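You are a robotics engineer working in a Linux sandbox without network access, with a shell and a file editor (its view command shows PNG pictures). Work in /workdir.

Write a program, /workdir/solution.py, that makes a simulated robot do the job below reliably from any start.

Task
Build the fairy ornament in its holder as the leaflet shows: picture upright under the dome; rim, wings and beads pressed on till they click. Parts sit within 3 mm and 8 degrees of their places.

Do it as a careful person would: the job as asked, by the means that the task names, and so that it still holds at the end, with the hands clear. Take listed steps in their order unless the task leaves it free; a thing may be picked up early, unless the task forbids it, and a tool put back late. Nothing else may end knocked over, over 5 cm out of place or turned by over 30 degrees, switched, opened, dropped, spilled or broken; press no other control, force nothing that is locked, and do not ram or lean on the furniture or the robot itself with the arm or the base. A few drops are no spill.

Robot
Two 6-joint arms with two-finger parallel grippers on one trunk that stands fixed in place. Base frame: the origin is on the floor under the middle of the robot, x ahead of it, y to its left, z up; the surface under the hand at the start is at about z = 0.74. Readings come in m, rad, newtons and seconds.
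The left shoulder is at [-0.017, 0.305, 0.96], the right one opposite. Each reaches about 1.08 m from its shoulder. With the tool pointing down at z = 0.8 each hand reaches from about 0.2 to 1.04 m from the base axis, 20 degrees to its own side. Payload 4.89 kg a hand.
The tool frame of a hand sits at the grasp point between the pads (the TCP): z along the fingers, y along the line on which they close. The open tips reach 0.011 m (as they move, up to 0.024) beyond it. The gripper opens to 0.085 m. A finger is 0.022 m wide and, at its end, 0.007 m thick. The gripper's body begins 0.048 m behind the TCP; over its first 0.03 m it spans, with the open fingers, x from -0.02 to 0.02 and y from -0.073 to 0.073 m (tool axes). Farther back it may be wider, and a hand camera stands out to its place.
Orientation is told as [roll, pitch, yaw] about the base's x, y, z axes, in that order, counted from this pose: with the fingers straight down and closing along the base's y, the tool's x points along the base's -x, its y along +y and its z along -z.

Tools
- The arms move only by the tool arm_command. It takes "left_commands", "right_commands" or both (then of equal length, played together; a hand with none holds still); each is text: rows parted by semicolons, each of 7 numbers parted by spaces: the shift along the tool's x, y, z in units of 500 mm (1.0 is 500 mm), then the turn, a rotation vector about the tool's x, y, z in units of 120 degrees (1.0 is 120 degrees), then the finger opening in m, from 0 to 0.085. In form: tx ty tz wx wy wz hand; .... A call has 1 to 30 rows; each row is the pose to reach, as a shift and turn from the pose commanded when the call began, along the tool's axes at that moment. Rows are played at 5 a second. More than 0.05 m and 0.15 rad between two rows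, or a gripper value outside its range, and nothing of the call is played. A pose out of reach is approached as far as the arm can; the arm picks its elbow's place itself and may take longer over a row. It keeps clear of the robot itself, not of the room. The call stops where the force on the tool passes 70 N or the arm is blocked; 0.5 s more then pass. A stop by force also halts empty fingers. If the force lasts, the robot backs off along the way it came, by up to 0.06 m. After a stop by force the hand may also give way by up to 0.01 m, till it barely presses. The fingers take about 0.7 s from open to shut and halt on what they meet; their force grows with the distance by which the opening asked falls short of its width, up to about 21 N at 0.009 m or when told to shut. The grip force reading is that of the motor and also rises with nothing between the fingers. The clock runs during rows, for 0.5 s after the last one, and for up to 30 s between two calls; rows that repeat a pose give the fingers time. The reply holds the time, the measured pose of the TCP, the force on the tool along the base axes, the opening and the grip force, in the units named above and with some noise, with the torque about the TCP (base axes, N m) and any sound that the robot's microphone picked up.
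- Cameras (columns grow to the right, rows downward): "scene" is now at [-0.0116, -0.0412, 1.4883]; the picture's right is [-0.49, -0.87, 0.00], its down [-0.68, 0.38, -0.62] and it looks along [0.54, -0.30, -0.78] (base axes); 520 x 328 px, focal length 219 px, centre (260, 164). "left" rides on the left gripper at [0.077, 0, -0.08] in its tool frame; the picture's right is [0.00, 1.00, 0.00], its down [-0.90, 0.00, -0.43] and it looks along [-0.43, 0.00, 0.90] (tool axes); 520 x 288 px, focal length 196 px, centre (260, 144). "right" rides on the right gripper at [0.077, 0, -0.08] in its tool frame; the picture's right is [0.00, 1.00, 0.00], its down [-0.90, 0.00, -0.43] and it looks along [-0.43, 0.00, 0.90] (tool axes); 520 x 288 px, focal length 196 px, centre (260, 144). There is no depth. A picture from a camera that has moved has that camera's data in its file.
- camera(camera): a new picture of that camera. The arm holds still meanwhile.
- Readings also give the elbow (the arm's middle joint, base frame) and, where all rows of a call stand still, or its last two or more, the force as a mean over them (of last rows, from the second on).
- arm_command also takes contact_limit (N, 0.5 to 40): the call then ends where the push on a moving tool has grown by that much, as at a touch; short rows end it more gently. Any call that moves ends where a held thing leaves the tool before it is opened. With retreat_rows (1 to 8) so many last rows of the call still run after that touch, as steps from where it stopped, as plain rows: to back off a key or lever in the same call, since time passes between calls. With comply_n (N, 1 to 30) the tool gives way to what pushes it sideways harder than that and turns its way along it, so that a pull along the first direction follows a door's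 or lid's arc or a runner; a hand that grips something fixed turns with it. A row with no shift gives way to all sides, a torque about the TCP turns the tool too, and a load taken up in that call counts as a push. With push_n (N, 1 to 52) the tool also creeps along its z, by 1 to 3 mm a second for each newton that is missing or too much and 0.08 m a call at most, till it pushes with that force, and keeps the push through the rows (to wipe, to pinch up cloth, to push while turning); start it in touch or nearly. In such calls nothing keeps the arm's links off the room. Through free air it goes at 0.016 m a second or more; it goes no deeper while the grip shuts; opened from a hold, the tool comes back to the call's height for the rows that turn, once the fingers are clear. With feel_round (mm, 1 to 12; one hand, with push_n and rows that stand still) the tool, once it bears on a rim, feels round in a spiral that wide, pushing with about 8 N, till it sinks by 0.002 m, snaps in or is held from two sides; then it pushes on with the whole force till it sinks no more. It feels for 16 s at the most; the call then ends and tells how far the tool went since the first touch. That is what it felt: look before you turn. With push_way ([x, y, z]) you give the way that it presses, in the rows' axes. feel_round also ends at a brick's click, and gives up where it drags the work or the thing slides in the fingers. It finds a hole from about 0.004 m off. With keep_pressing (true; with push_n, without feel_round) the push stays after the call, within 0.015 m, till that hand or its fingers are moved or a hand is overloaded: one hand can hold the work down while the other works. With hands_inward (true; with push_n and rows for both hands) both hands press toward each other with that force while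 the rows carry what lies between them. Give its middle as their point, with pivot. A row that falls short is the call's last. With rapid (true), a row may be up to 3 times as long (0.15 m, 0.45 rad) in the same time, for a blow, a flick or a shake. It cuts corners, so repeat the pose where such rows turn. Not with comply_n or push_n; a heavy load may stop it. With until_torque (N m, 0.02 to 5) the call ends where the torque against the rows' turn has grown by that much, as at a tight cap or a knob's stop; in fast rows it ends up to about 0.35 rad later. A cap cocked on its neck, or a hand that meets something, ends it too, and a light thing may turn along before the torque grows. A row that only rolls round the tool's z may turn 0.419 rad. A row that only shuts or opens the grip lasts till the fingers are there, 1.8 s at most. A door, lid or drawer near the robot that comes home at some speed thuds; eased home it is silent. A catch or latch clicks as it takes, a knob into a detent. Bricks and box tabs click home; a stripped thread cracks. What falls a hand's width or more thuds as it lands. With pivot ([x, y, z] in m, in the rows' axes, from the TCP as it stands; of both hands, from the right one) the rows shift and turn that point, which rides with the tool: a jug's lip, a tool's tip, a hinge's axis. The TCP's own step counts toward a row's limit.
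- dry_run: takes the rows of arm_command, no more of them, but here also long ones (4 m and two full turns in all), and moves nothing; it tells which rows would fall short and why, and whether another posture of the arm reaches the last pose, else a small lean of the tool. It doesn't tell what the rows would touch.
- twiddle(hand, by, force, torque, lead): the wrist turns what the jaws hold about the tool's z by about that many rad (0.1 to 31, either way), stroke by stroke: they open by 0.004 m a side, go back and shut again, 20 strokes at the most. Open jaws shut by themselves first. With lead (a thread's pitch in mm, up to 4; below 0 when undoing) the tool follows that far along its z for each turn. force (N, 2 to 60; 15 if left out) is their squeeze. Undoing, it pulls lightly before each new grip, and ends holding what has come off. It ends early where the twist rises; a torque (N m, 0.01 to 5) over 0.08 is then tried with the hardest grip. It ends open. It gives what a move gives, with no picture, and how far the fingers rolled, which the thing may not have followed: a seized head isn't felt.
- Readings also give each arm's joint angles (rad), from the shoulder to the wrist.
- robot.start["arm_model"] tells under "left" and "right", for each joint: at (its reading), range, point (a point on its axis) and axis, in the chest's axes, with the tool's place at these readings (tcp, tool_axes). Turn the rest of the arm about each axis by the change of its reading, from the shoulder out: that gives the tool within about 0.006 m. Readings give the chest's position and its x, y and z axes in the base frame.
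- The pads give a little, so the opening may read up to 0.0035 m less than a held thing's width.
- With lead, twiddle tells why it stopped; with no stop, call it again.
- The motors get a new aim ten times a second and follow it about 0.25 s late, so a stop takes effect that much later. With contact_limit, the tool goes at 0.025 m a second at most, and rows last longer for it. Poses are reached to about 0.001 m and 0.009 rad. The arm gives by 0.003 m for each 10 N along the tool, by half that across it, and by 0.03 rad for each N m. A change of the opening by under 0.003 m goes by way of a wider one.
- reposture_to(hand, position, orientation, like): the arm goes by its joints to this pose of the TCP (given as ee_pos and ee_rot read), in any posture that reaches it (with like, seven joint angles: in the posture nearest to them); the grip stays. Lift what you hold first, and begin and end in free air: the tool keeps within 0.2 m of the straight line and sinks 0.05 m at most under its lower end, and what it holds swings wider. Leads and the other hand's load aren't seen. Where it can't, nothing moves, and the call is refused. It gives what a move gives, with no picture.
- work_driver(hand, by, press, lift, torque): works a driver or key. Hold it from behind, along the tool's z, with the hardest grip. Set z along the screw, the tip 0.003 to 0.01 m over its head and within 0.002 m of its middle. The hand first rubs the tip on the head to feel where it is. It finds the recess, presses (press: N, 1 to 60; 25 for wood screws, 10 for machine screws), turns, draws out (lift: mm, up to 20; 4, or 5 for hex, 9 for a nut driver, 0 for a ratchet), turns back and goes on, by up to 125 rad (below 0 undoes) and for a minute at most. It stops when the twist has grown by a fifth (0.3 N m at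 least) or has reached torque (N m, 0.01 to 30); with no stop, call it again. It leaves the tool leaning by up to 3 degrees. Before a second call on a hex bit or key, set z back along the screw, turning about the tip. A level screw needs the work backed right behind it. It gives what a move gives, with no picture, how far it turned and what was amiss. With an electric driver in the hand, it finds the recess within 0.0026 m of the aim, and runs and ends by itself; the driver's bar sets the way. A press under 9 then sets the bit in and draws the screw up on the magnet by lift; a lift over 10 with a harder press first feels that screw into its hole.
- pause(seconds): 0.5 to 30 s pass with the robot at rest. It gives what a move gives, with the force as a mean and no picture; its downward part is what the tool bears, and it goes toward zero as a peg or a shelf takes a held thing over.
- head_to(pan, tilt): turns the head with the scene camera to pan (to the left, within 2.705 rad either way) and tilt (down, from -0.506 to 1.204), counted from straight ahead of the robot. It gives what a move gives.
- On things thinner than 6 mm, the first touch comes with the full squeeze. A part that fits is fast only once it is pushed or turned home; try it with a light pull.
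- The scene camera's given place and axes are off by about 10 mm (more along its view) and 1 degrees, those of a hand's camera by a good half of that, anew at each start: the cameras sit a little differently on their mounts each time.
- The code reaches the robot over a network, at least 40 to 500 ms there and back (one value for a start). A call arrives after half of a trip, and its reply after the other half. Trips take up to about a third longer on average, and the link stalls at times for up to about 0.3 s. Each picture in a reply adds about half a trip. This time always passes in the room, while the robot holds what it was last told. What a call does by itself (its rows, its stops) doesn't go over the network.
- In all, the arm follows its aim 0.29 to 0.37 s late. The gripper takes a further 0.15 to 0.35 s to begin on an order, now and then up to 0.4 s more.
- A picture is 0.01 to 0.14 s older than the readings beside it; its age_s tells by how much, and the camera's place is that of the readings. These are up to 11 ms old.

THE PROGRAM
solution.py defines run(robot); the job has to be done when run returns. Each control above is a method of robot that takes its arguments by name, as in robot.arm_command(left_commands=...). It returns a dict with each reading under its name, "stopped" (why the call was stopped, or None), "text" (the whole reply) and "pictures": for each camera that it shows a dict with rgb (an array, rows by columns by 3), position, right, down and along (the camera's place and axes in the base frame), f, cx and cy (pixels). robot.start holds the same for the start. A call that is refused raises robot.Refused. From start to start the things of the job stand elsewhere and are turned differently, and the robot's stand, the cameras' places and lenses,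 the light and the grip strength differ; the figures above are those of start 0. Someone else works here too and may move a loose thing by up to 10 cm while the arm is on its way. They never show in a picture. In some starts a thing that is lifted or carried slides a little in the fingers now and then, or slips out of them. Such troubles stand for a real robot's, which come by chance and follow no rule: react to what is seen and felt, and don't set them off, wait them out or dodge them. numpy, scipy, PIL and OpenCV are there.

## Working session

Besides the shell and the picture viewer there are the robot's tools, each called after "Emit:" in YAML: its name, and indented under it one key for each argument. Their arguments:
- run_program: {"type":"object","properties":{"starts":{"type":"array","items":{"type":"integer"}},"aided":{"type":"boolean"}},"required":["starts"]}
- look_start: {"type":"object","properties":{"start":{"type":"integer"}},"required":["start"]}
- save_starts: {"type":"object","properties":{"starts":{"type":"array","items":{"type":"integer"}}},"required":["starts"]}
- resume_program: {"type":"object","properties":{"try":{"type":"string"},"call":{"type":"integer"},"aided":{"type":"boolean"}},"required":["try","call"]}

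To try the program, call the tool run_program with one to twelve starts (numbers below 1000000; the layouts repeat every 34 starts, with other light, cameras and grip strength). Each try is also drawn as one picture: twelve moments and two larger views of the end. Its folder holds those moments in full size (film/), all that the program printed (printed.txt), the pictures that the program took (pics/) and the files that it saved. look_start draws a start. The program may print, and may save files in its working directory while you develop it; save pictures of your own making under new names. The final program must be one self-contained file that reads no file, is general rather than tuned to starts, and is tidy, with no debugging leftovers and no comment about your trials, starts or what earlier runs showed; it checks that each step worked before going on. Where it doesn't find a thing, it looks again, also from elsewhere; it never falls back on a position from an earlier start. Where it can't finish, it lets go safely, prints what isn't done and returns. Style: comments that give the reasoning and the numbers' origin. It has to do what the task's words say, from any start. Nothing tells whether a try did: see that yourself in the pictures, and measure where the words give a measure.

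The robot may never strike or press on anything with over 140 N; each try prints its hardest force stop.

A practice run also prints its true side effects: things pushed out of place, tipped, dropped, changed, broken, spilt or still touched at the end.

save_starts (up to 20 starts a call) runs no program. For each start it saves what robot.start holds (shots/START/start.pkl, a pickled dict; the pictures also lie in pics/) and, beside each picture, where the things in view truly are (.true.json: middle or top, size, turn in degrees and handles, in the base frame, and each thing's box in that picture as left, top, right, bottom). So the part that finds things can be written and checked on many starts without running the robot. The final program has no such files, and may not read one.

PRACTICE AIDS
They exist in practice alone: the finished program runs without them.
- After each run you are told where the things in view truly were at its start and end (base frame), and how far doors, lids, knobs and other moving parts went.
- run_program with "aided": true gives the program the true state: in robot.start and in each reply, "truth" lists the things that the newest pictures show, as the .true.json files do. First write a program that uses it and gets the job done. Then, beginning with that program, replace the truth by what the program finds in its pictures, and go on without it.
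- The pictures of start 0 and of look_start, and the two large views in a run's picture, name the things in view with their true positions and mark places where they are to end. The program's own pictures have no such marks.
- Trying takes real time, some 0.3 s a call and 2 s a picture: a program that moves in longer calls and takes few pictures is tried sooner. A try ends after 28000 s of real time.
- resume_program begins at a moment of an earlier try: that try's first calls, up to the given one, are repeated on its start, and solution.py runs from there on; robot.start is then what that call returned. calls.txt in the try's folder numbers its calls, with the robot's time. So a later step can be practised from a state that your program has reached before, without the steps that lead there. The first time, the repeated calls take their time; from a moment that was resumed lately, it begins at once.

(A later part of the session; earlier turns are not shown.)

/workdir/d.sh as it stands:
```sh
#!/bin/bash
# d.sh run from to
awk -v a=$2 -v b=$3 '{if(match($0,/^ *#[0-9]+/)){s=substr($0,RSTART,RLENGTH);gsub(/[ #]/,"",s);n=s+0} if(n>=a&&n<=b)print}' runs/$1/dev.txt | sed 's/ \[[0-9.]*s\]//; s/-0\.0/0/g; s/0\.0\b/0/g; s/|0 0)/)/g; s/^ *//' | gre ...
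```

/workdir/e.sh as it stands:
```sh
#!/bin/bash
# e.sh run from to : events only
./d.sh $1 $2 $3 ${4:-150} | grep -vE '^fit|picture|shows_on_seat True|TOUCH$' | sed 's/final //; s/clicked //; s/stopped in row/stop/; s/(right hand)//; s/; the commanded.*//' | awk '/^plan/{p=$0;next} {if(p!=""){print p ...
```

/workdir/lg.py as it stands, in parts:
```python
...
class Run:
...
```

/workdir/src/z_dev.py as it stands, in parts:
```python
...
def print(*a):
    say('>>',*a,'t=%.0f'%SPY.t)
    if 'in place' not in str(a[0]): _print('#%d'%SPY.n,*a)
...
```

Emit:
run_program:
  starts: [73,40,9]
  aided: true

```text
start 73: the program ran to its end; ended at 990 s after 484 calls; force stops 0; side effects: none; picture: runs/015_start73/film.png
truly, at the start (base frame, m): dusted clay oval middle [0.634, -0.194, 0.761], turned -59.0 degrees; glass dome middle [0.811, -0.235, 0.746], turned -4.0 degrees; brass rim middle [0.927, -0.075, 0.747], turned 32.0 degrees; purple wing middle [0.783, -0.505, 0.746], turned 155.0 degrees; pink wing middle [0.833, -0.122, 0.746], turned 9.0 degrees; green wing middle [0.646, -0.498, 0.746], turned -145.0 degrees; yellow wing middle [0.757, -0.624, 0.746], turned 99.0 degrees; pearl bead middle [0.829, -0.617, 0.747], turned 55.0 degrees; pearl bead middle [0.565, -0.27, 0.747], turned -46.0 degrees; pearl bead middle [0.586, -0.655, 0.747], turned -14.0 degrees; picket fence middle [0.65, -0.005, 0.757], turned -85.0 degrees; window wall middle [0.652, 0.095, 0.771], turned -93.0 degrees; picket fence middle [0.71, -0.005, 0.757], turned -94.0 degrees; drying rest middle [0.622, -0.159, 0.749], turned -71.0 degrees; window wall middle [0.722, 0.095, 0.771], turned -84.0 degrees; signpost middle [0.784, 0.016, 0.765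], turned -100.0 degrees
truly, at the end (base frame, m): dusted clay oval middle [0.709, -0.37, 0.764], turned -90.0 degrees; glass dome middle [0.71, -0.37, 0.773], turned -90.0 degrees; brass rim middle [0.71, -0.37, 0.768], turned 91.0 degrees; purple wing middle [0.744, -0.436, 0.767], turned -91.0 degrees; pink wing middle [0.745, -0.305, 0.767], turned -91.0 degrees; green wing middle [0.676, -0.425, 0.767], turned -90.0 degrees; yellow wing middle [0.676, -0.315, 0.767], turned -91.0 degrees; pearl bead middle [0.663, -0.37, 0.768], turned 52.0 degrees; pearl bead middle [0.641, -0.37, 0.768], turned -54.0 degrees; pearl bead middle [0.757, -0.37, 0.768], turned -70.0 degrees; ornament back middle [0.708, -0.37, 0.764], turned -90.0 degrees; drying rest middle [0.622, -0.159, 0.749], turned -71.0 degrees; leaflet middle [0.997, -0.361, 0.873], turned -89.0 degrees; picket fence middle [0.65, -0.005, 0.757], turned -85.0 degrees; picket fence middle [0.71, -0.005, 0.757], turned -94.0 degrees; signpost middle [0.784, 0.016, 0.765], turned -100.0 degrees
#96 the rim slipped out of the fingers
#148 the pink wing slipped out of the fingers
#184 the purple wing slipped out of the fingers
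#220 the yellow wing slipped out of the fingers
#254 the green wing slipped out of the fingers
#268 the green wing slipped out of the fingers
#355 the top bead slipped out of the fingers
#392 the top bead slipped out of the fingers
#456 the lower tail bead slipped out of the fingers
calls 484 t 989.9 cpu 197 left 0

start 40: the program ran to its end; ended at 1088 s after 510 calls; force stops 0; side effects: none; picture: runs/015_start40/film.png
truly, at the start (base frame, m): dusted clay oval middle [0.583, -0.156, 0.761], turned -96.0 degrees; glass dome middle [0.651, -0.1, 0.75], turned -10.0 degrees; brass rim middle [0.834, -0.079, 0.747], turned -130.0 degrees; purple wing middle [0.531, -0.46, 0.746], turned 146.0 degrees; pink wing middle [0.681, -0.493, 0.746], turned 104.0 degrees; green wing middle [0.562, -0.607, 0.746], turned -159.0 degrees; yellow wing middle [0.797, -0.467, 0.746], turned 120.0 degrees; pearl bead middle [0.817, -0.575, 0.747], turned 17.0 degrees; pearl bead middle [0.806, -0.328, 0.747], turned 6.0 degrees; pearl bead middle [0.516, -0.539, 0.747], turned 15.0 degrees; picket fence middle [0.6, 0.045, 0.757], turned -85.0 degrees; window wall middle [0.602, 0.145, 0.771], turned -93.0 degrees; picket fence middle [0.66, 0.045, 0.757], turned -94.0 degrees; drying rest middle [0.594, -0.121, 0.749], turned -108.0 degrees; ornament back middle [0.659, -0.32, 0.764], turned -90.0 degrees; window wall middle [0.672, 0.145, 0.771], turned -84.0 degrees
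truly, at the end (base frame, m): dusted clay oval middle [0.661, -0.319, 0.764], turned -91.0 degrees; glass dome middle [0.663, -0.318, 0.773], turned 72.0 degrees; brass rim middle [0.467, -0.092, 0.747], turned -87.0 degrees; purple wing middle [0.531, -0.46, 0.746], turned 146.0 degrees; pink wing middle [0.681, -0.493, 0.746], turned 104.0 degrees; green wing middle [0.562, -0.607, 0.746], turned -159.0 degrees; yellow wing middle [0.797, -0.467, 0.746], turned 120.0 degrees; pearl bead middle [0.817, -0.575, 0.747], turned 17.0 degrees; pearl bead middle [0.516, -0.539, 0.747], turned 15.0 degrees; drying rest middle [0.593, -0.121, 0.749], turned -108.0 degrees; picket fence middle [0.6, 0.045, 0.757], turned -85.0 degrees; picket fence middle [0.66, 0.045, 0.757], turned -94.0 degrees; window wall middle [0.602, 0.145, 0.771], turned -93.0 degrees; ornament back middle [0.659, -0.32, 0.764], turned -90.0 degrees; window wall middle [0.672, 0.145, 0.771], turned -84.0 degrees; signpost middle [0.734, 0.066, 0.765], turned -100.0 degrees
#66 the dome slipped out of the fingers
#143 the rim didn't go home
#186 the rim didn't go home
#216 the rim didn't go home
#261 the rim didn't go home
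#279 the rim slipped out of the fingers
#303 the rim isn't where it was a moment ago
#338 the rim didn't go home
#359 the rim slipped out of the fingers
#390 the rim slipped out of the fingers
#422 the rim didn't go home
#460 the rim didn't go home
#502 the rim didn't go home
#509 giving up on the rim
#510 not done: rim, pink wing, purple wing, yellow wing, green wing, top bead, upper tail bead, lower tail bead
calls 510 t 1087.8 cpu 80 left 8

start 9: the program ran to its end; ended at 1252 s after 525 calls; force stops 1, the hardest at 70 N; side effects: house sign tipped; house sign was pushed out of place; picture: runs/015_start9/film.png
truly, at the start (base frame, m): dusted clay oval middle [0.527, -0.265, 0.761], turned -51.0 degrees; glass dome middle [0.666, -0.224, 0.746], turned -64.0 degrees; brass rim middle [0.67, -0.123, 0.747], turned -131.0 degrees; purple wing middle [0.675, -0.59, 0.746], turned 36.0 degrees; pink wing middle [0.731, -0.323, 0.746], turned 130.0 degrees; green wing middle [0.446, -0.366, 0.746], turned 164.0 degrees; yellow wing middle [0.427, -0.626, 0.746], turned 45.0 degrees; pearl bead middle [0.679, -0.517, 0.747], turned -60.0 degrees; pearl bead middle [0.502, -0.487, 0.747], turned -110.0 degrees; pearl bead middle [0.484, -0.533, 0.747], turned -32.0 degrees; picket fence middle [0.55, -0.005, 0.757], turned -85.0 degrees; window wall middle [0.552, 0.095, 0.771], turned -93.0 degrees; picket fence middle [0.61, -0.005, 0.757], turned -94.0 degrees; window wall middle [0.622, 0.095, 0.771], turned -84.0 degrees; signpost middle [0.684, 0.016, 0.765], turned -100.0 degrees; plain wall middle [0.552, 0.19, 0.771], turned -86.0 degrees
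truly, at the end (base frame, m): dusted clay oval middle [0.609, -0.369, 0.764], turned -89.0 degrees; glass dome middle [0.609, -0.37, 0.773], turned -90.0 degrees; brass rim middle [0.61, -0.37, 0.768], turned -93.0 degrees; purple wing middle [0.643, -0.436, 0.767], turned -91.0 degrees; pink wing middle [0.644, -0.304, 0.767], turned -89.0 degrees; green wing middle [0.576, -0.425, 0.767], turned -90.0 degrees; yellow wing middle [0.576, -0.315, 0.767], turned -90.0 degrees; pearl bead middle [0.657, -0.37, 0.768], turned -26.0 degrees; pearl bead middle [0.545, -0.457, 0.747], turned -20.0 degrees; pearl bead middle [0.484, -0.533, 0.747], turned -32.0 degrees; ornament back middle [0.608, -0.37, 0.764], turned -90.0 degrees; drying rest middle [0.511, -0.232, 0.749], turned -63.0 degrees
#112 the pink wing slipped out of the fingers
#148 the pink wing slipped out of the fingers
#178 the pink wing slipped out of the fingers
#188 the pink wing slipped out of the fingers
#202 the pink wing slipped out of the fingers
#238 the purple wing slipped out of the fingers
#257 the fingers didn't close on the purple wing
#269 the purple wing slipped out of the fingers
#304 the yellow wing slipped out of the fingers
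#330 the yellow wing isn't where it was a moment ago
#363 the yellow wing slipped out of the fingers
#469 the upper tail bead slipped out of the fingers
#484 the upper tail bead slipped out of the fingers
#488 the hand has no room at the upper tail bead
#492 the hand has no room at the upper tail bead
#496 the hand has no room at the upper tail bead
#500 the hand has no room at the upper tail bead
#504 the hand has no room at the upper tail bead
#508 the hand has no room at the upper tail bead
#512 the hand has no room at the upper tail bead
#516 the hand has no room at the upper tail bead
#520 the hand has no room at the upper tail bead
#524 the hand has no room at the upper tail bead
#524 giving up on the upper tail bead
#525 not done: upper tail bead, lower tail bead
calls 525 t 1252.3 cpu 294 left 2
```

```bash
cd /workdir; ./d.sh 015_start40 64 92 140 | grep -vE 'q0\.[0-4]|TOUCH$' | tail -32
```

```text
#68 picture
#70 picture
#72 picture
#74 picture
#76 picture
#78 picture
#80 picture
#82 picture
#84 picture
#86 picture
#88 picture
fit dome n1 (691.2 -102.6 739.7|90) -> (690.3 -103.0 740.1|93.8|-1.1 -0.5) q1.00
fit dome n1 (688.2 -102.6 746.7|100) -> (688.9 -102.8 744.1|104.4|10.1 5.7) q1.00
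fit dome n1 (688.2 -101.1 754.7|80) -> (686.1 -103.6 752.5|71.9|-17.1 12.9) q1.00
#90 picture
fit dome n2 (690.3 -103.0 740.1|93.8|-1.1 -0.5) -> (690.2 -103.1 740.4|94.6|-0.2 -0.4) q0.98
fit dome n2 (690.2 -103.1 739.7|94.6) -> (690.3 -103.1 739.7|94.9) q0.99
fit dome n2 (688.9 -102.8 744.1|104.4|10.1 5.7) -> (690.2 -103.1 740.4|94.6|0 -0.3) q0.98
fit dome n2 (690.2 -103.1 739.7|94.6) -> (690.3 -103.1 739.7|94.9) q0.98
fit dome n2 (686.1 -103.6 752.5|71.9|-17.1 12.9) -> (690.2 -103.1 740.4|94.5|-0.5 -0.3) q0.98
fit dome n2 (690.2 -103.1 739.7|94.5) -> (690.3 -103.1 739.7|94.8) q0.98
fit dome n2 (690.3 -103.0 740.1|93.8|-1.1 -0.5) -> (690.2 -103.1 740.4|94.6|-0.2 -0.4) q0.98
fit dome n2 (690.2 -103.1 739.7|94.6) -> (690.3 -103.1 739.7|94.9) q0.99
fit dome n1 (690.3 -103.1 739.7|94.9) -> (690.1 -103.4 739.7|94.7) q0.97
find dome T0 (690.3 -103.1 739.7|94.9) true tilt 180 z 746
plan pick (690.3 -103.1 763.0|94.9) w42 final True put (659.7 -320.1 790|0)
```

```bash
cd /workdir && ./e.sh 015_start9 100 490 | grep -vE "in place|^pick held|True put|went since|FORCED|slipped" | cut -c1-135; cat > t29.py <<'E'
from lg import *
R=Run(sys.argv[1]); last={}
for n in R.pics:
    for t in R.log[n-1][2].get('truth',[]):
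        if t['name'] in('signpost',):
            if abs(t['tilt']-last.get('t',0))>10 or 'n' not in last or t['tilt']<5: 
                if t['tilt']>10: print('upright at',last.get('n'),'then',n,t['centre'],t['tilt'])
                last.update(t=t['tilt'],n=n)
E
python3 t29.py 015_start9
```

```text
find pink wing T0 (729.0 -294.4 736.2|219.0|-1.0 -0.4) true tilt 0 z 746
find pink wing T55 (705.2 -279.7 739.2|215.4) true tilt 89 z 748
plan pick (705.2 -279.9 764.7|-144.6) w16 False put (489.6 -733.6 766.7|-140|35.4 -42.1)
lower high -0.1 True w 15.6 off [0.  0.2]
find pink wing T0 (495.1 -729.1 738.6|75.8|0.4 -0.2) true tilt 0 z 746
find pink wing T0 (518.3 -714.2 738.6|109.2|0 0.5) true tilt 0 z 746
#178 stop 1 : the held thing left the tool
find pink wing T0 (522.7 -722.8 739.0|106.6|0 0.1) true tilt 0 z 746
#188 stop 9 : the held thing left the tool
find pink wing T0 (612.6 -657.0 739.0|145.8|-0.3 -0.1) true tilt 0 z 746
#202 stop 8 : the held thing left the tool
find pink wing T0 (663.8 -674.2 739.1|102.8|-0.3 -0.3) true tilt 0 z 746
lower high 0 True w 15.1 off [-0.3 -0.4]
find purple wing T0 (665.9 -616.7 736.9|126.4|0.2 0) true tilt 0 z 746
#237 stop 12 : the held thing left the tool
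find purple wing T0 (647.3 -609.0 735.6|136.7|1.1 2.1) true tilt 0 z 746
plan pick (644.8 -608.7 768.4|-28.4) w16 False put (677.6 -208.2 768.4|61.6)
#253 stops so far: 1, the hardest at 70 N; stop 4 : the force on the tool passed its limit at 70 N (the readings are from after 
#254 stops so far: 1, the hardest at 70 N
#255 stops so far: 1, the hardest at 70 N
#256 stops so far: 1, the hardest at 70 N
#257 stops so far: 1, the hardest at 70 N
>> the fingers didn't close on the purple wing t=552
#258 stops so far: 1, the hardest at 70 N
find purple wing T0 (643.5 -628.4 735.7|137.6|1.5 -0.1) true tilt 0 z 746
#260 stops so far: 1, the hardest at 70 N
#262 stops so far: 1, the hardest at 70 N
#263 stops so far: 1, the hardest at 70 N
#264 stops so far: 1, the hardest at 70 N
#265 stops so far: 1, the hardest at 70 N
#266 stops so far: 1, the hardest at 70 N
#267 stops so far: 1, the hardest at 70 N
#268 stops so far: 1, the hardest at 70 N
#269 stops so far: 1, the hardest at 70 N
#270 stops so far: 1, the hardest at 70 N
find purple wing T0 (648.6 -513.6 738.3|270.4|-1.7 -0.8) true tilt 0 z 746
#272 stops so far: 1, the hardest at 70 N
#274 stops so far: 1, the hardest at 70 N
#275 stops so far: 1, the hardest at 70 N
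#276 stops so far: 1, the hardest at 70 N
#277 stops so far: 1, the hardest at 70 N
#278 stops so far: 1, the hardest at 70 N
#279 stops so far: 1, the hardest at 70 N
#280 stops so far: 1, the hardest at 70 N
#281 stops so far: 1, the hardest at 70 N
#283 stops so far: 1, the hardest at 70 N
#284 stops so far: 1, the hardest at 70 N
#285 stops so far: 1, the hardest at 70 N
#286 stops so far: 1, the hardest at 70 N
#287 stops so far: 1, the hardest at 70 N
#288 stops so far: 1, the hardest at 70 N
lower high -0.2 True w 16.2 off [-0.2  1.1]
#290 stops so far: 1, the hardest at 70 N
#291 stops so far: 1, the hardest at 70 N
#293 stops so far: 1, the hardest at 70 N
find yellow wing T0 (428.7 -606.3 738.4|134.4|-1.4 -0.3) true tilt 0 z 746
#295 stops so far: 1, the hardest at 70 N
#297 stops so far: 1, the hardest at 70 N
#298 stops so far: 1, the hardest at 70 N
#299 stops so far: 1, the hardest at 70 N
#300 stops so far: 1, the hardest at 70 N
#301 stops so far: 1, the hardest at 70 N
#302 stops so far: 1, the hardest at 70 N
#303 stops so far: 1, the hardest at 70 N
#304 stops so far: 1, the hardest at 70 N
#305 stops so far: 1, the hardest at 70 N
#307 stops so far: 1, the hardest at 70 N
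#309 stops so far: 1, the hardest at 70 N
#311 stops so far: 1, the hardest at 70 N
#313 stops so far: 1, the hardest at 70 N
#315 stops so far: 1, the hardest at 70 N
#317 stops so far: 1, the hardest at 70 N
#319 stops so far: 1, the hardest at 70 N
#321 stops so far: 1, the hardest at 70 N
#323 stops so far: 1, the hardest at 70 N
#325 stops so far: 1, the hardest at 70 N
#327 stops so far: 1, the hardest at 70 N
find yellow wing T0 (694.6 33.4 738.2|156.1|17.4 16.4) None
plan pick (703.5 24.1 766.7|-39.3|7.4 4.0) w16 False put (625.8 -162.3 770.5|-38.9|-10 -12.5)
#329 stops so far: 1, the hardest at 70 N
>> the yellow wing isn't where it was a moment ago t=710
#331 stops so far: 1, the hardest at 70 N
#333 stops so far: 1, the hardest at 70 N
#335 stops so far: 1, the hardest at 70 N
#337 stops so far: 1, the hardest at 70 N
#339 stops so far: 1, the hardest at 70 N
#341 stops so far: 1, the hardest at 70 N
#343 stops so far: 1, the hardest at 70 N
#345 stops so far: 1, the hardest at 70 N
#347 stops so far: 1, the hardest at 70 N
#349 stops so far: 1, the hardest at 70 N
#351 stops so far: 1, the hardest at 70 N
#353 stops so far: 1, the hardest at 70 N
find yellow wing T0 (546.1 -407.5 760.1|40|0.6 -5.8) true tilt 0 z 764
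#355 stops so far: 1, the hardest at 70 N
#357 stops so far: 1, the hardest at 70 N
#358 stops so far: 1, the hardest at 70 N
#359 stops so far: 1, the hardest at 70 N
#360 stops so far: 1, the hardest at 70 N
#361 stops so far: 1, the hardest at 70 N
#362 stops so far: 1, the hardest at 70 N
#363 stops so far: 1, the hardest at 70 N
#364 stops so far: 1, the hardest at 70 N
#366 stops so far: 1, the hardest at 70 N
#368 stops so far: 1, the hardest at 70 N
#370 stops so far: 1, the hardest at 70 N
#372 stops so far: 1, the hardest at 70 N
#374 stops so far: 1, the hardest at 70 N
#376 stops so far: 1, the hardest at 70 N
#378 stops so far: 1, the hardest at 70 N
#380 stops so far: 1, the hardest at 70 N
#382 stops so far: 1, the hardest at 70 N
#384 stops so far: 1, the hardest at 70 N
#386 stops so far: 1, the hardest at 70 N
find yellow wing T0 (527.1 -406.1 757.5|54.4|1.1 -21.3) true tilt 22 z 757
#388 stops so far: 1, the hardest at 70 N
#389 stops so far: 1, the hardest at 70 N
#391 stops so far: 1, the hardest at 70 N
#392 stops so far: 1, the hardest at 70 N
#393 stops so far: 1, the hardest at 70 N
#394 stops so far: 1, the hardest at 70 N
#395 stops so far: 1, the hardest at 70 N
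#396 stops so far: 1, the hardest at 70 N
#398 stops so far: 1, the hardest at 70 N
#399 stops so far: 1, the hardest at 70 N
lower high 0.3 True w 15.4 off [ 0.1 -0.4]
#401 stops so far: 1, the hardest at 70 N
#402 stops so far: 1, the hardest at 70 N
#404 stops so far: 1, the hardest at 70 N
find green wing T0 (456.6 -382.1 737.3|254.6|0.4 3.7) true tilt 0 z 746
#406 stops so far: 1, the hardest at 70 N
#408 stops so far: 1, the hardest at 70 N
#409 stops so far: 1, the hardest at 70 N
#410 stops so far: 1, the hardest at 70 N
#411 stops so far: 1, the hardest at 70 N
#412 stops so far: 1, the hardest at 70 N
#413 stops so far: 1, the hardest at 70 N
#414 stops so far: 1, the hardest at 70 N
#416 stops so far: 1, the hardest at 70 N
#417 stops so far: 1, the hardest at 70 N
#418 stops so far: 1, the hardest at 70 N
#419 stops so far: 1, the hardest at 70 N
#420 stops so far: 1, the hardest at 70 N
#421 stops so far: 1, the hardest at 70 N
lower high 0.1 True w 15.4 off [0.3 0.9]
#423 stops so far: 1, the hardest at 70 N
#424 stops so far: 1, the hardest at 70 N
#426 stops so far: 1, the hardest at 70 N
#428 stops so far: 1, the hardest at 70 N
#430 stops so far: 1, the hardest at 70 N
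find top bead T0 (681.7 -569.3 739.2|0.8) true tilt 0 z 747
#432 stops so far: 1, the hardest at 70 N
#433 stops so far: 1, the hardest at 70 N
#435 stops so far: 1, the hardest at 70 N
#436 stops so far: 1, the hardest at 70 N
#437 stops so far: 1, the hardest at 70 N
#438 stops so far: 1, the hardest at 70 N
#439 stops so far: 1, the hardest at 70 N
#440 stops so far: 1, the hardest at 70 N
#441 stops so far: 1, the hardest at 70 N
#442 stops so far: 1, the hardest at 70 N
#443 stops so far: 1, the hardest at 70 N
#444 stops so far: 1, the hardest at 70 N
#446 stops so far: 1, the hardest at 70 N
#447 stops so far: 1, the hardest at 70 N
#448 stops so far: 1, the hardest at 70 N
#449 stops so far: 1, the hardest at 70 N
#450 stops so far: 1, the hardest at 70 N
#451 stops so far: 1, the hardest at 70 N
lower high -0.3 True w 14.9 off [-0.3 -0. ]
#453 stops so far: 1, the hardest at 70 N
#454 stops so far: 1, the hardest at 70 N
#456 stops so far: 1, the hardest at 70 N
#458 stops so far: 1, the hardest at 70 N
find upper tail bead T0 (502.1 -486.8 739.2|-1.7) true tilt 0 z 747
#460 stops so far: 1, the hardest at 70 N
#461 stops so far: 1, the hardest at 70 N
#463 stops so far: 1, the hardest at 70 N
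#464 stops so far: 1, the hardest at 70 N
#465 stops so far: 1, the hardest at 70 N
#466 stops so far: 1, the hardest at 70 N
#467 stops so far: 1, the hardest at 70 N
#468 stops so far: 1, the hardest at 70 N
#469 stops so far: 1, the hardest at 70 N
#470 stops so far: 1, the hardest at 70 N
#472 stops so far: 1, the hardest at 70 N
#474 stops so far: 1, the hardest at 70 N
find upper tail bead T0 (528.4 -436.2 739.2|3.8) true tilt 0 z 747
#476 stops so far: 1, the hardest at 70 N
#477 stops so far: 1, the hardest at 70 N
#479 stops so far: 1, the hardest at 70 N
#480 stops so far: 1, the hardest at 70 N
#481 stops so far: 1, the hardest at 70 N
#482 stops so far: 1, the hardest at 70 N
#483 stops so far: 1, the hardest at 70 N
#484 stops so far: 1, the hardest at 70 N; stop 1 : the held thing left the tool
#485 stops so far: 1, the hardest at 70 N
#487 stops so far: 1, the hardest at 70 N
find upper tail bead T90 (546.2 -454.1 739.2|251.9) true tilt 90 z 747
>> the hand has no room at the upper tail bead t=1061
#489 stops so far: 1, the hardest at 70 N
upright at 328 then 330 [0.69, 0.022, 0.767] 18
upright at 330 then 332 [0.678, 0.044, 0.746] 90
```

```bash
cd /workdir && ls && wc -l src/* && cat mk.sh && cat ed.py && cat src/a_base.py
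```

```text
base_lib.py
c0.npy
c1.npy
cal1.py
cal2.py
d.sh
ds.py
e.sh
ed.py
fitshape.py
geo.py
lay.py
lg.py
lib2.py
mk.sh
mont.py
o0.txt
o1.txt
p1.py
p2.py
p3.py
p4.py
p5.py
p6.py
pics
runs
sf.py
shots
solution.py
src
src_012
st.py
start0
t1.py
t10.py
t11.py
t12.py
t13.py
t14.py
t15.py
t16.py
t17.py
t18.py
t19.py
t2.py
t20.py
t21.py
t22.py
t23.py
t24.py
t25.py
t26.py
t27.py
t28.py
t29.py
t3.py
t4.py
t5.py
t6.py
t7.py
t8.py
t9.py
up.py
v
wing_p.npy
wing_y.npy
x_drop.py
x_stress.py
  444 src/a_base.py
  130 src/b_holder.py
  387 src/c_parts.py
   37 src/collect.py
  264 src/d_bench.py
  432 src/e_job.py
   51 src/z_dev.py
 1745 total
#!/bin/bash
cd /workdir; if [ "$1" = final ]; then cat src/[a-e]_*.py > solution.py; else cat src/[a-e]_*.py src/z_dev.py > solution.py; fi; python3 -c "import solution" && (python3 -m pyflakes solution.py 2>/dev/null | head)
def sub(f,*pairs):
    s=open(f).read()
    for a,b in zip(pairs[::2],pairs[1::2]):
        assert s.count(a)==1,(f,a,s.count(a)); s=s.replace(a,b)
    open(f,'w').write(s)
def between(f,a,b,new):
    s=open(f).read(); i=s.index(a); j=s.index(b,i); open(f,'w').write(s[:i]+new+s[j:])
A,B,C,D,E,Z=['src/%s.py'%n for n in('a_base','b_holder','c_parts','d_bench','e_job','z_dev')]
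"""Builds the fairy ornament in its holder, with the right arm and its hand camera.

The holder is found first and doubles as a calibration target for the camera.  Then each part
is taken in the leaflet's order: found, fitted with a model of its outline, gripped, checked in
the fingers, lowered by touch onto its place and checked there.

Lengths are in m and angles in rad.  A pose is [x, y, z, yaw, lean x, lean y]: a turn about the
vertical followed by a lean (a level rotation vector).  The hand's own axes are x ahead, y along
the line on which the fingers close and z up the wrist, so that yaw 0 is the rest posture.
"""
import collections
import copy
import itertools

import cv2
import numpy as np
from scipy import ndimage
from scipy.optimize import least_squares
from scipy.spatial import ConvexHull, distance_matrix
from scipy.spatial.transform import Rotation

MM = 0.001
DEG = np.pi / 180
UP = np.array([0.0, 0.0, 1.0, 0.0, 0.0, 0.0])


class Trouble(Exception):
    """A step did not work out; the message says how."""


# ---------------------------------------------------------------------------------- poses

def pose(x=0.0, y=0.0, z=0.0, yaw=0.0, lean=(0.0, 0.0)):
    return np.array([x, y, z, yaw, *lean], float)


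def wrap(angle, period=2 * np.pi):
    return (angle + period / 2) % period - period / 2


def rotation(vector):
    return cv2.Rodrigues(np.array(vector, float))[0]


def axes(p):
    return rotation([p[4], p[5], 0]) @ rotation([0, 0, p[3]])


def pose_from(place, turn, yaw_near):
    """The pose of a place and a rotation matrix; the yaw counts whole turns as yaw_near does."""
    lean = np.array([-turn[1, 2], turn[0, 2], 0.0])
    size = np.linalg.norm(lean)
    if size > 1e-9:
        lean *= np.arctan2(size, turn[2, 2]) / size
    level = rotation(-lean) @ turn
    return pose(*place, yaw_near + wrap(np.arctan2(level[1, 0], level[0, 0]) - yaw_near), lean[:2])


def to_world(p, points):
    return points @ axes(p).T + p[:3]


def to_local(p, points):
    return (points - p[:3]) @ axes(p)


def chain(a, b):
    """Pose b, given in the axes of pose a."""
    return pose_from(to_world(a, b[:3]), axes(a) @ axes(b), a[3] + b[3])


def inverse(p):
    return pose_from(to_local(p, np.zeros(3)), axes(p).T, -p[3])


def tilt(p):
    return np.hypot(p[4], p[5])


def distance(a, b):
    return np.linalg.norm(a[:2] - b[:2])


def heading(angle):
    return np.stack([np.cos(angle), np.sin(angle)], -1)


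def raised(p, height):
    return p + height * UP


def eased(p, most):
    """The same pose, leaning by no more than so much."""
    return pose(*p[:4], p[4:] * most / max(tilt(p), most))


def at_height(flat, z):
    return np.column_stack([flat, np.broadcast_to(z, len(flat))])


# ------------------------------------------------------------------------ the arm and hand

# The tool frame of the robot's calls is the hand's frame turned upside down about y.
TOOL = np.diag([-1.0, 1.0, -1.0])
# From robot.start["arm_model"]: the right arm's first joint, the wrist's three offsets, the
# stretched length of upper arm and forearm (0.817) less a reserve, and the last joint's range
# (3.05) less a reserve.
SHOULDER = np.array([0.06, -0.42, 0.96])
WRIST_SIDE, WRIST_OUT, WRIST_UP = 0.127, 0.100, 0.242
ARM_LENGTH = 0.80
ROLL_RANGE = 2.9
WRIST_RADIUS = 0.065    # of a ball that holds one of the wrist's joints
FULLY_OPEN = 0.085
# The gripper's body as the robot's description gives it, then its wider back (felt against the
# table) and a generous box for the camera.
PALM = np.array([[-0.02, -0.045, 0.048], [0.02, 0.045, 0.078]])
HOUSING = np.array([[[-0.045, -0.06, 0.07], [0.053, 0.06, 0.2]],
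                    [[-0.102, -0.045, 0.062], [-0.045, 0.045, 0.12]]])


def fingertip(opening):
    """How far the tips reach below the grasp point.

    The fingers swing on links 57 mm long, which gives the stated 11 mm when open and 24 mm
    when nearly shut.
    """
    return np.sqrt(0.0571 ** 2 - (opening / 2 - 0.0049) ** 2) - 0.0325


def finger_boxes(opening, spread=0.0):
    """Both fingers as boxes (low corner, high corner) in the hand's axes, with room to spread.

    Pad, the backing behind it and two stretches of the linkage, as half width, span outward
    from the pad's face and span upward from the tip (mm; from the hand camera's pictures).
    """
    boxes = []
    for half, out, up in ((11, (0, 7), (0, 38)), (8, (7, 14), (8, 40)),
                          (14, (0, 32), (39, 60)), (19, (0, 48), (54, 80))):
        for side in (1, -1):
            y = sorted(side * (opening / 2 + np.array(out) * MM + (0, spread)))
            z = [u * MM - fingertip(opening) for u in up]
            boxes.append([[-half * MM, y[0], z[0]], [half * MM, y[1], z[1]]])
    return np.array(boxes)


def hand_boxes(opening, spread=0.0):
    return np.vstack([finger_boxes(opening, spread), [PALM], HOUSING])


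def lowest_point(p, boxes):
    turn = axes(p)[2]
    return p[2] + np.minimum(boxes[:, 0] * turn, boxes[:, 1] * turn).sum(1).min()


def corners_of(box):
    return np.array(list(itertools.product(*np.transpose(box))))


def wrist_for(p):
    """The middles of the wrist's three joints for a pose of the hand, and the last one's angle."""
    turn = axes(p)
    wrist = p[:3] + WRIST_UP * turn[:, 2]
    x, y, _ = wrist - SHOULDER
    swing = np.arctan2(y, x) - np.arcsin(min(1, WRIST_SIDE / np.hypot(x, y)))
    side = np.array([-np.sin(swing), np.cos(swing), 0])
    out = np.cross(side, turn[:, 2])
    out /= np.linalg.norm(out)
    joints = np.cumsum([wrist, -WRIST_OUT * out, -WRIST_SIDE * side], axis=0)
    roll = np.arctan2(out @ turn[:, 1], out @ turn[:, 0])
    return joints, swing - p[3] + wrap(roll - swing + p[3])


def arm_strain(p):
    """The shares of its length and of its last joint's range that the arm needs for a pose."""
    joints, roll = wrist_for(p)
    return np.linalg.norm(joints[-1] - SHOULDER) / ARM_LENGTH, abs(roll) / ROLL_RANGE


def in_reach(p):
    return max(arm_strain(p)) <= 1


def unwound(p):
    """The same pose, with the count of whole turns that suits the last joint best."""
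    turns = [pose(*p[:3], wrap(p[3]) + k * 2 * np.pi, p[4:]) for k in (-1, 0, 1)]
    return min(turns, key=lambda q: arm_strain(q)[1])


def rows_through(poses, step):
    """Poses along straight lines, close enough for the rows of a call (0.05 m and 0.15 rad)."""
    path = []
    for start, goal in zip(poses, poses[1:]):
        way = goal - start
        rows = max(np.linalg.norm(way[:3]) / step, (abs(way[3]) + tilt(way)) / 0.14)
        path += list(np.linspace(start, goal, int(np.ceil(rows)) + 1)[1:])
    return path


class Hand:
    """One arm.  It keeps the commanded pose (aim), since every call counts from that."""

    def __init__(self, robot, side):
        self.robot, self.side = robot, side
        self.reply = robot.start
        self.aim = pose()
        self.aim = self.pose
        self.opening = min(self.width, FULLY_OPEN)
        self.clicked = False

    @property
    def pose(self):
        turn = Rotation.from_euler('xyz', self.reply[self.side + '_ee_rot']).as_matrix()
        return pose_from(self.reply[self.side + '_ee_pos'], turn, self.aim[3])

    @property
    def width(self):
        return self.reply[self.side + '_gripper_width']

    def move(self, *goals, opening=None, step=0.04, hold=0, **options):
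        """Goes through the goals on straight lines; tells whether it got to the last one."""
        if opening is not None:
            self.opening = opening
        path = rows_through([self.aim, *goals], step) or [self.aim]
        path += [path[-1]] * hold
        # 22 rows turn by less than half a turn, so their rotation vectors are unambiguous.
        return all(self.play(path[k:k + 22], options) for k in range(0, len(path), 22))

    def play(self, path, options):
        tool = axes(self.aim) @ TOOL
        rows = []
        for p in path:
            shift = (p[:3] - self.aim[:3]) @ tool / 0.5
            turn = Rotation.from_matrix(tool.T @ axes(p) @ TOOL).as_rotvec() / (120 * DEG)
            rows.append(' '.join('%.6f' % v for v in (*shift, *turn, self.opening)))
        self.reply = self.robot.arm_command(**{self.side + '_commands': '; '.join(rows)}, **options)
        self.clicked |= 'snap' in self.reply['text']
        arrived = not self.reply['stopped'] and 'out of reach' not in self.reply['text']
        if arrived:
            self.aim = path[-1]
        else:
            self.aim = min(path, key=lambda p: np.linalg.norm(p[:3] - self.pose[:3])
                           + 0.1 * abs(wrap(p[3] - self.pose[3])))
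        if not arrived or 'push_n' in options:
            self.aim = self.pose
        return arrived

    def grip(self, opening):
        self.move(self.aim, opening=opening, hold=2)

    def settle(self, goal, within=0.4 * MM):
        """Takes out the 1 to 2 mm that joint friction leaves after a move."""
        for _ in range(4):
            miss = goal - self.pose
            if np.linalg.norm(miss[:2]) < within and abs(miss[2]) < 2 * within:
                break
            miss[3:] = 0
            self.move(self.aim + miss, hold=1)


# ------------------------------------------------------------------------------ the camera

# The hand camera as the robot's description gives it, in the hand's axes: its place, and its
# right, down and viewing directions as columns.
CAMERA_AT = np.array([-0.077, 0.0, 0.08])
CAMERA_AXES = rotation([0, -25.5 * DEG, 0]) @ np.array([[0.0, 1, 0], [1, 0, 0], [0, 0, -1]])


class Camera:
    """What is learnt about the hand camera during a run."""

    def __init__(self):
        self.mount = np.zeros(6)    # shift and turn from the stated mount
        self.bias = np.zeros(3)     # the pictures' places less the arm's readings
        self.white = None           # the bare table's colour


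class View:
    """One picture of the hand camera, in units of the bare table's colour."""

    def __init__(self, picture, opening, camera):
        self.camera, self.opening = camera, opening
        rgb = picture['rgb'].astype(np.float32)
        if camera.white is None:
            camera.white = np.median(rgb[:len(rgb) // 2].reshape(-1, 3), axis=0)
        self.image = rgb / camera.white
        self.turn = np.array([picture[k] for k in ('right', 'down', 'along')]).T @ CAMERA_AXES.T
        self.place = np.array(picture['position']) - self.turn @ CAMERA_AT
        self.focal = picture['f']
        self.centre = np.array([picture['cx'], picture['cy']]) - 0.5
        self.clear = self.beside_fingers()

    @property
    def hand(self):
        return pose_from(self.place - self.camera.bias, self.turn, 0)

    @property
    def eye(self):
        return self.place - self.camera.bias + self.turn @ (CAMERA_AT + self.camera.mount[:3])

    @property
    def axes(self):
        return self.turn @ CAMERA_AXES @ rotation(self.camera.mount[3:])

    def moved(self, hand):
        """The same camera and fingers with the hand at another pose, to plan a picture with."""
        other = copy.copy(self)
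        other.place, other.turn = hand[:3] + self.camera.bias, axes(hand)
        return other

    def project(self, points):
        seen = (points - self.eye) @ self.axes
        return seen[..., :2] / np.maximum(seen[..., 2:], 0.005) * self.focal + self.centre

    def cover(self, solids, margin=0):
        """The pixels that convex solids (given by their corners) cover."""
        mask = np.zeros(self.image.shape[:2], np.uint8)
        for corners in solids:
            outline = cv2.convexHull(np.round(self.project(corners) * 8).astype(np.int32))
            cv2.fillConvexPoly(mask, outline, 1, shift=3)
        return cv2.dilate(mask, np.ones((2 * margin + 1,) * 2, np.uint8)) > 0

    def beside_fingers(self):
        hand = self.hand
        return ~self.cover([to_world(hand, corners_of(box))
                            for box in [*finger_boxes(self.opening), PALM]], margin=2)

    def read(self, layer, pixels, outside=0.0):
        """A picture-sized layer's values at an array (rows by columns) of pixels."""
        return cv2.remap(layer.astype(np.float32, copy=False), pixels.astype(np.float32), None,
                         cv2.INTER_LINEAR, borderValue=(outside,) * 3)

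    def from_above(self, layer, chart, z):
        """A layer redrawn on a chart for things at height z, and where it can be trusted."""
        pixels = self.project(chart.points(z))
        return self.read(layer, pixels), self.read(self.clear, pixels) > 0.99


class Chart:
    """A level grid: rows run along x and columns along y."""

    def __init__(self, middle, half, cell):
        self.cell = cell
        count = np.round(np.broadcast_to(half, 2) / cell).astype(int)
        self.corner = np.asarray(middle[:2]) - count * cell
        self.shape = tuple(2 * count + 1)

    def place(self, index):
        return self.corner + np.asarray(index) * self.cell

    def points(self, z):
        flat = self.place(np.moveaxis(np.indices(self.shape), 0, -1))
        return np.dstack([flat, np.full(self.shape, z)])

    def fill(self, outlines, yaw=0.0):
        """The cells that level polygons cover, when turned by yaw."""
        mask = np.zeros(self.shape, np.uint8)
        for outline in outlines:
            turned = to_world(pose(yaw=yaw), at_height(outline[:, :2], 0))[:, :2]
            corners = (turned - self.corner)[:, ::-1] / self.cell
            cv2.fillPoly(mask, [np.round(corners * 16).astype(np.int32)], 1, shift=4)
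        return mask.astype(np.float32)

    def around(self, cells, near, far):
        """The cells between two distances from the given ones."""
        distance = cv2.distanceTransform((cells == 0).astype(np.uint8), cv2.DIST_L2, 5) * self.cell
        return ((distance > near) & (distance <= far)).astype(np.float32)


def ramp(value, low, high):
    return np.clip((value - low) / (high - low), 0, 1)


def hue_and_strength(colour):
    """Hue in degrees (0 is red-pink, 90 yellow) and chroma as a share of the brightness."""
    r, g, b = np.moveaxis(colour, -1, 0)
    across, along = r - g, ((r + g) / 2 - b) * 1.155
    return np.arctan2(along, across) / DEG, 3 * np.hypot(across, along) / (r + g + b + 0.05)


def tint(hue, spread, weakest):
    """A test for a colour: 1 within the spread of its hue, fading to 0 at twice that."""
    def likeness(colour):
        h, strength = hue_and_strength(colour)
        return (ramp(abs(wrap(h - hue, 360)), 2 * spread, spread)
                * ramp(strength, 0.6 * weakest, weakest)).astype(np.float32)
    return likeness


def strongest(response, steps):
    """Where along each row a response peaks (between samples), and how high."""
    k = np.clip(response.argmax(1), 1, len(steps) - 2)
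    a, b, c = (response[np.arange(len(k)), k + j] for j in (-1, 0, 1))
    between = np.clip((a - c) / np.minimum(2 * (a - 2 * b + c), -1e-9), -1, 1)
    return steps[k] + between * (steps[1] - steps[0]), b


def across_edge(view, pixels, normals, reach):
    """Colour profiles across an outline, their steps in pixels, and which are in plain view."""
    steps = np.arange(-reach - 2, reach + 2.01, 0.25)
    line = pixels[:, None] + normals[:, None] * steps[:, None]
    middle = line[:, abs(steps) <= 1.5]
    return view.read(view.image, line, 1.0), steps, view.read(view.clear, middle).min(1) > 0.99


def slope(profiles):
    """Change per pixel along the profiles, smoothed over 0.6 pixels against the grain."""
    return 4 * ndimage.gaussian_filter1d(profiles, 2.4, axis=1, order=1, mode='nearest')


def merged(views, test, chart, z, ignoring=()):
    """A test on the pictures, drawn on a chart for things at height z.

    Each picture counts by the square of the pixels that it has per cell, so the near and steep
    ones prevail.  Cells that no picture shows get 0, and so do pixels on the ignored solids.
    """
    total = weight = 0
    for view in views:
        layer, seen = view.from_above(test(view.image) * ~view.cover(ignoring, 4), chart, z)
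        rays = chart.points(z) - view.eye
        share = seen * (rays[..., 2] / np.linalg.norm(rays, axis=-1) ** 3) ** 2
        total, weight = total + share * layer, weight + share
    return (total / (weight + 1e-6)).astype(np.float32)


def matches(layers, chart, stencils, yaws, count=1, allowed=True):
    """Slides turned stencils over layers and lists the best (score, place, yaw), 20 mm apart.

    stencils(yaw) gives for each layer the cells where it should be 1 and those where it should
    be 0.  The score is the difference of the two means, so a perfect match has 1.
    """
    best, best_yaw = np.full(chart.shape, -1.0), np.zeros(chart.shape)
    for yaw in yaws:
        score = np.mean([cv2.filter2D(layer, -1, full / full.sum() - empty / empty.sum(),
                                      borderType=cv2.BORDER_REPLICATE)
                         for layer, (full, empty) in zip(layers, stencils(yaw))], axis=0)
        best_yaw[score > best] = yaw
        best = np.maximum(best, score)
    best, found = np.where(allowed, best, -1.0), []
    for _ in range(count):
        index = np.unravel_index(best.argmax(), best.shape)
        found.append((best[index], chart.place(index), best_yaw[index]))
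        cv2.circle(best, (int(index[1]), int(index[0])), int(0.02 / chart.cell), -1, -1)
    return found
```

```bash
cd /workdir && cat src/b_holder.py
```

```text
# ------------------------------------------------------------------------------ the holder

# Measured in close pictures.  The holder's frame has its origin on top of the wooden block,
# under the middle of the ornament's back, with x toward the hanging ring.
BLOCK_HALF = np.array([84.5, 56.3]) * MM
BLOCK_HEIGHT = 18 * MM
BLOCK_ROUNDING = 0.8 * MM
PLATE = 3 * MM
PLATE_OVAL = np.array([33.5, 27.9]) * MM
ARM_HALF = 8.1 * MM
# Each arm of the back, as the middle of its round end and the way it points.
ARMS = [(np.array([x, side * y]) * MM, side * way * DEG)
        for x, y, way in ((18.2, 42.5, 72.7), (-21.2, 40.5, 111.1)) for side in (1, -1)]
TAIL, RING = -69.0 * MM, 66.5 * MM
BEAD_PEGS = np.array([47.4, -47.4, -69.4]) * MM
STATED_TABLE = 0.74
WOOD = tint(63, 12, 0.35)


def ellipse(half, count=48):
    return heading(np.linspace(0, 2 * np.pi, count, endpoint=False)) * half


def rectangle(half):
    return np.array([[1, 1], [-1, 1], [-1, -1], [1, -1]]) * half


def hull(*point_sets):
    return cv2.convexHull(np.vstack(point_sets).astype(np.float32))[:, 0].astype(float)


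def prism(outline, low, high):
    return np.vstack([at_height(outline, low), at_height(outline, high)])


def plate_outlines():
    bars = [(end, end - 0.03 * heading(way)) for end, way in ARMS]
    bars += [((TAIL, 0), (0.0515, 0)), ((RING, 0), (RING, 0))]
    return [ellipse(PLATE_OVAL)] + [hull(ellipse(ARM_HALF) + a, ellipse(ARM_HALF) + b)
                                    for a, b in bars]


def holder_solids():
    """The block, its two bolted tabs, the back, the walls of its bezel and its pegs."""
    solids = [prism(rectangle(BLOCK_HALF), -BLOCK_HEIGHT, 0),
              prism(rectangle((10 * MM, 76 * MM)), -BLOCK_HEIGHT, -10 * MM)]
    solids += [prism(outline, 0, PLATE) for outline in plate_outlines()]
    bezel = ellipse(PLATE_OVAL - 3 * MM, 96)
    solids += [prism(bezel[side * bezel[:, 0] > 16 * MM], 0, PLATE + 10 * MM) for side in (1, -1)]
    pegs = [end for end, _ in ARMS] + [(x, 0) for x in BEAD_PEGS]
    return solids + [prism(ellipse(3 * MM, 8) + peg, 0, PLATE + 7 * MM) for peg in pegs]


def holder_edges():
    """Points on the edges between wood and not wood: places, outward normals, is it the plate."""
    pieces = []
    for end, way in ARMS + [(np.array([TAIL, 0]), np.pi), (np.array([RING, 0]), 0)]:
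        normals = heading(way + np.linspace(-80, 80, 13) * DEG)
        pieces.append((end + ARM_HALF * normals, normals, True))
    flanks = [(end, way, 0, 0.011) for end, way in ARMS]
    flanks += [(np.zeros(2), way, 0.037, 0.049) for way in (0, np.pi)]
    for (end, way, near, far), side in itertools.product(flanks, (1, -1)):
        normal = heading(way + side * np.pi / 2)
        spine = end - np.linspace(near, far, 7)[:, None] * heading(way)
        pieces.append((spine + ARM_HALF * normal, np.tile(normal, (7, 1)), True))
    corners = rectangle(BLOCK_HALF)
    for k in range(4):
        share = np.linspace(0.05, 0.95, 30)[:, None]
        pieces.append((corners[k - 1] * (1 - share) + corners[k] * share,
                       np.tile(heading(k * np.pi / 2), (30, 1)), False))
    return (np.vstack([p[0] for p in pieces]), np.vstack([p[1] for p in pieces]),
            np.concatenate([np.full(len(p[0]), p[2]) for p in pieces]))


def match_holder(view, middle, half, cell, yaws):
    """The best place for a wooden block with the star-shaped back on it: score and pose."""
    z = STATED_TABLE + BLOCK_HEIGHT
    chart, stamp = Chart(middle, half, cell), Chart((0, 0), 0.115, cell)

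    def stencils(yaw):
        block, plate = stamp.fill([rectangle(BLOCK_HALF)], yaw), stamp.fill(plate_outlines(), yaw)
        return [(block - plate, plate + stamp.around(block, 0, 0.008) / 2)]

    score, place, yaw = matches([merged([view], WOOD, chart, z)], chart, stencils, yaws)[0]
    return score, pose(*place, z, yaw)


def calibrate(views, holder):
    """Fits the camera's mount and the holder's pose to the holder's edges in several views.

    Returns the holder's pose and the median miss in pixels.
    """
    camera = views[0].camera
    flat, outward, of_plate = holder_edges()
    points = at_height(flat, np.where(of_plate, PLATE, -BLOCK_ROUNDING))

    def unpack(values):
        camera.mount = values[:6]
        return pose(*values[6:])

    values = np.concatenate([camera.mount, holder[:4]])
    for reach in (9, 6, 4, 2.5, 1.5):
        holder, sightings = unpack(values), []
        for view in views:
            # Only edges that face away are used: the others lie in shadow or mirror the wood.
            away = ((to_local(holder, view.eye)[:2] - flat) * outward).sum(1) < -3 * MM
            pixels = view.project(to_world(holder, points))
            along = at_height(outward @ [[0, 1], [-1, 0]], 0) * 0.1 * MM
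            normals = (view.project(to_world(holder, points + along)) - pixels) @ [[0, 1], [-1, 0]]
            normals /= np.linalg.norm(normals, axis=1, keepdims=True)
            profiles, steps, seen = across_edge(view, pixels, normals, reach)
            # Red less blue is 0 on the table and on steel, whatever the light, and high on wood.
            rise = slope(profiles[..., 0] - profiles[..., 2]) * np.where(of_plate, 1, -1)[:, None]
            offset, strength = strongest(rise * (abs(steps) <= reach), steps)
            keep = seen & away & (strength > 0.06)
            sightings.append((view, points[keep], (pixels + normals * offset[:, None])[keep],
                              normals[keep]))

        def misses(values):
            holder = unpack(values)
            return np.concatenate([((view.project(to_world(holder, used)) - found) * normals).sum(1)
                                   for view, used, found, normals in sightings])

        if sum(len(s[1]) for s in sightings) < 60 * len(views):
            raise Trouble("the holder's edges don't show")
        fit = least_squares(misses, values, loss='cauchy', f_scale=reach / 6, x_scale=MM, max_nfev=20)
        values = fit.x
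    return unpack(values), np.median(abs(fit.fun))
```

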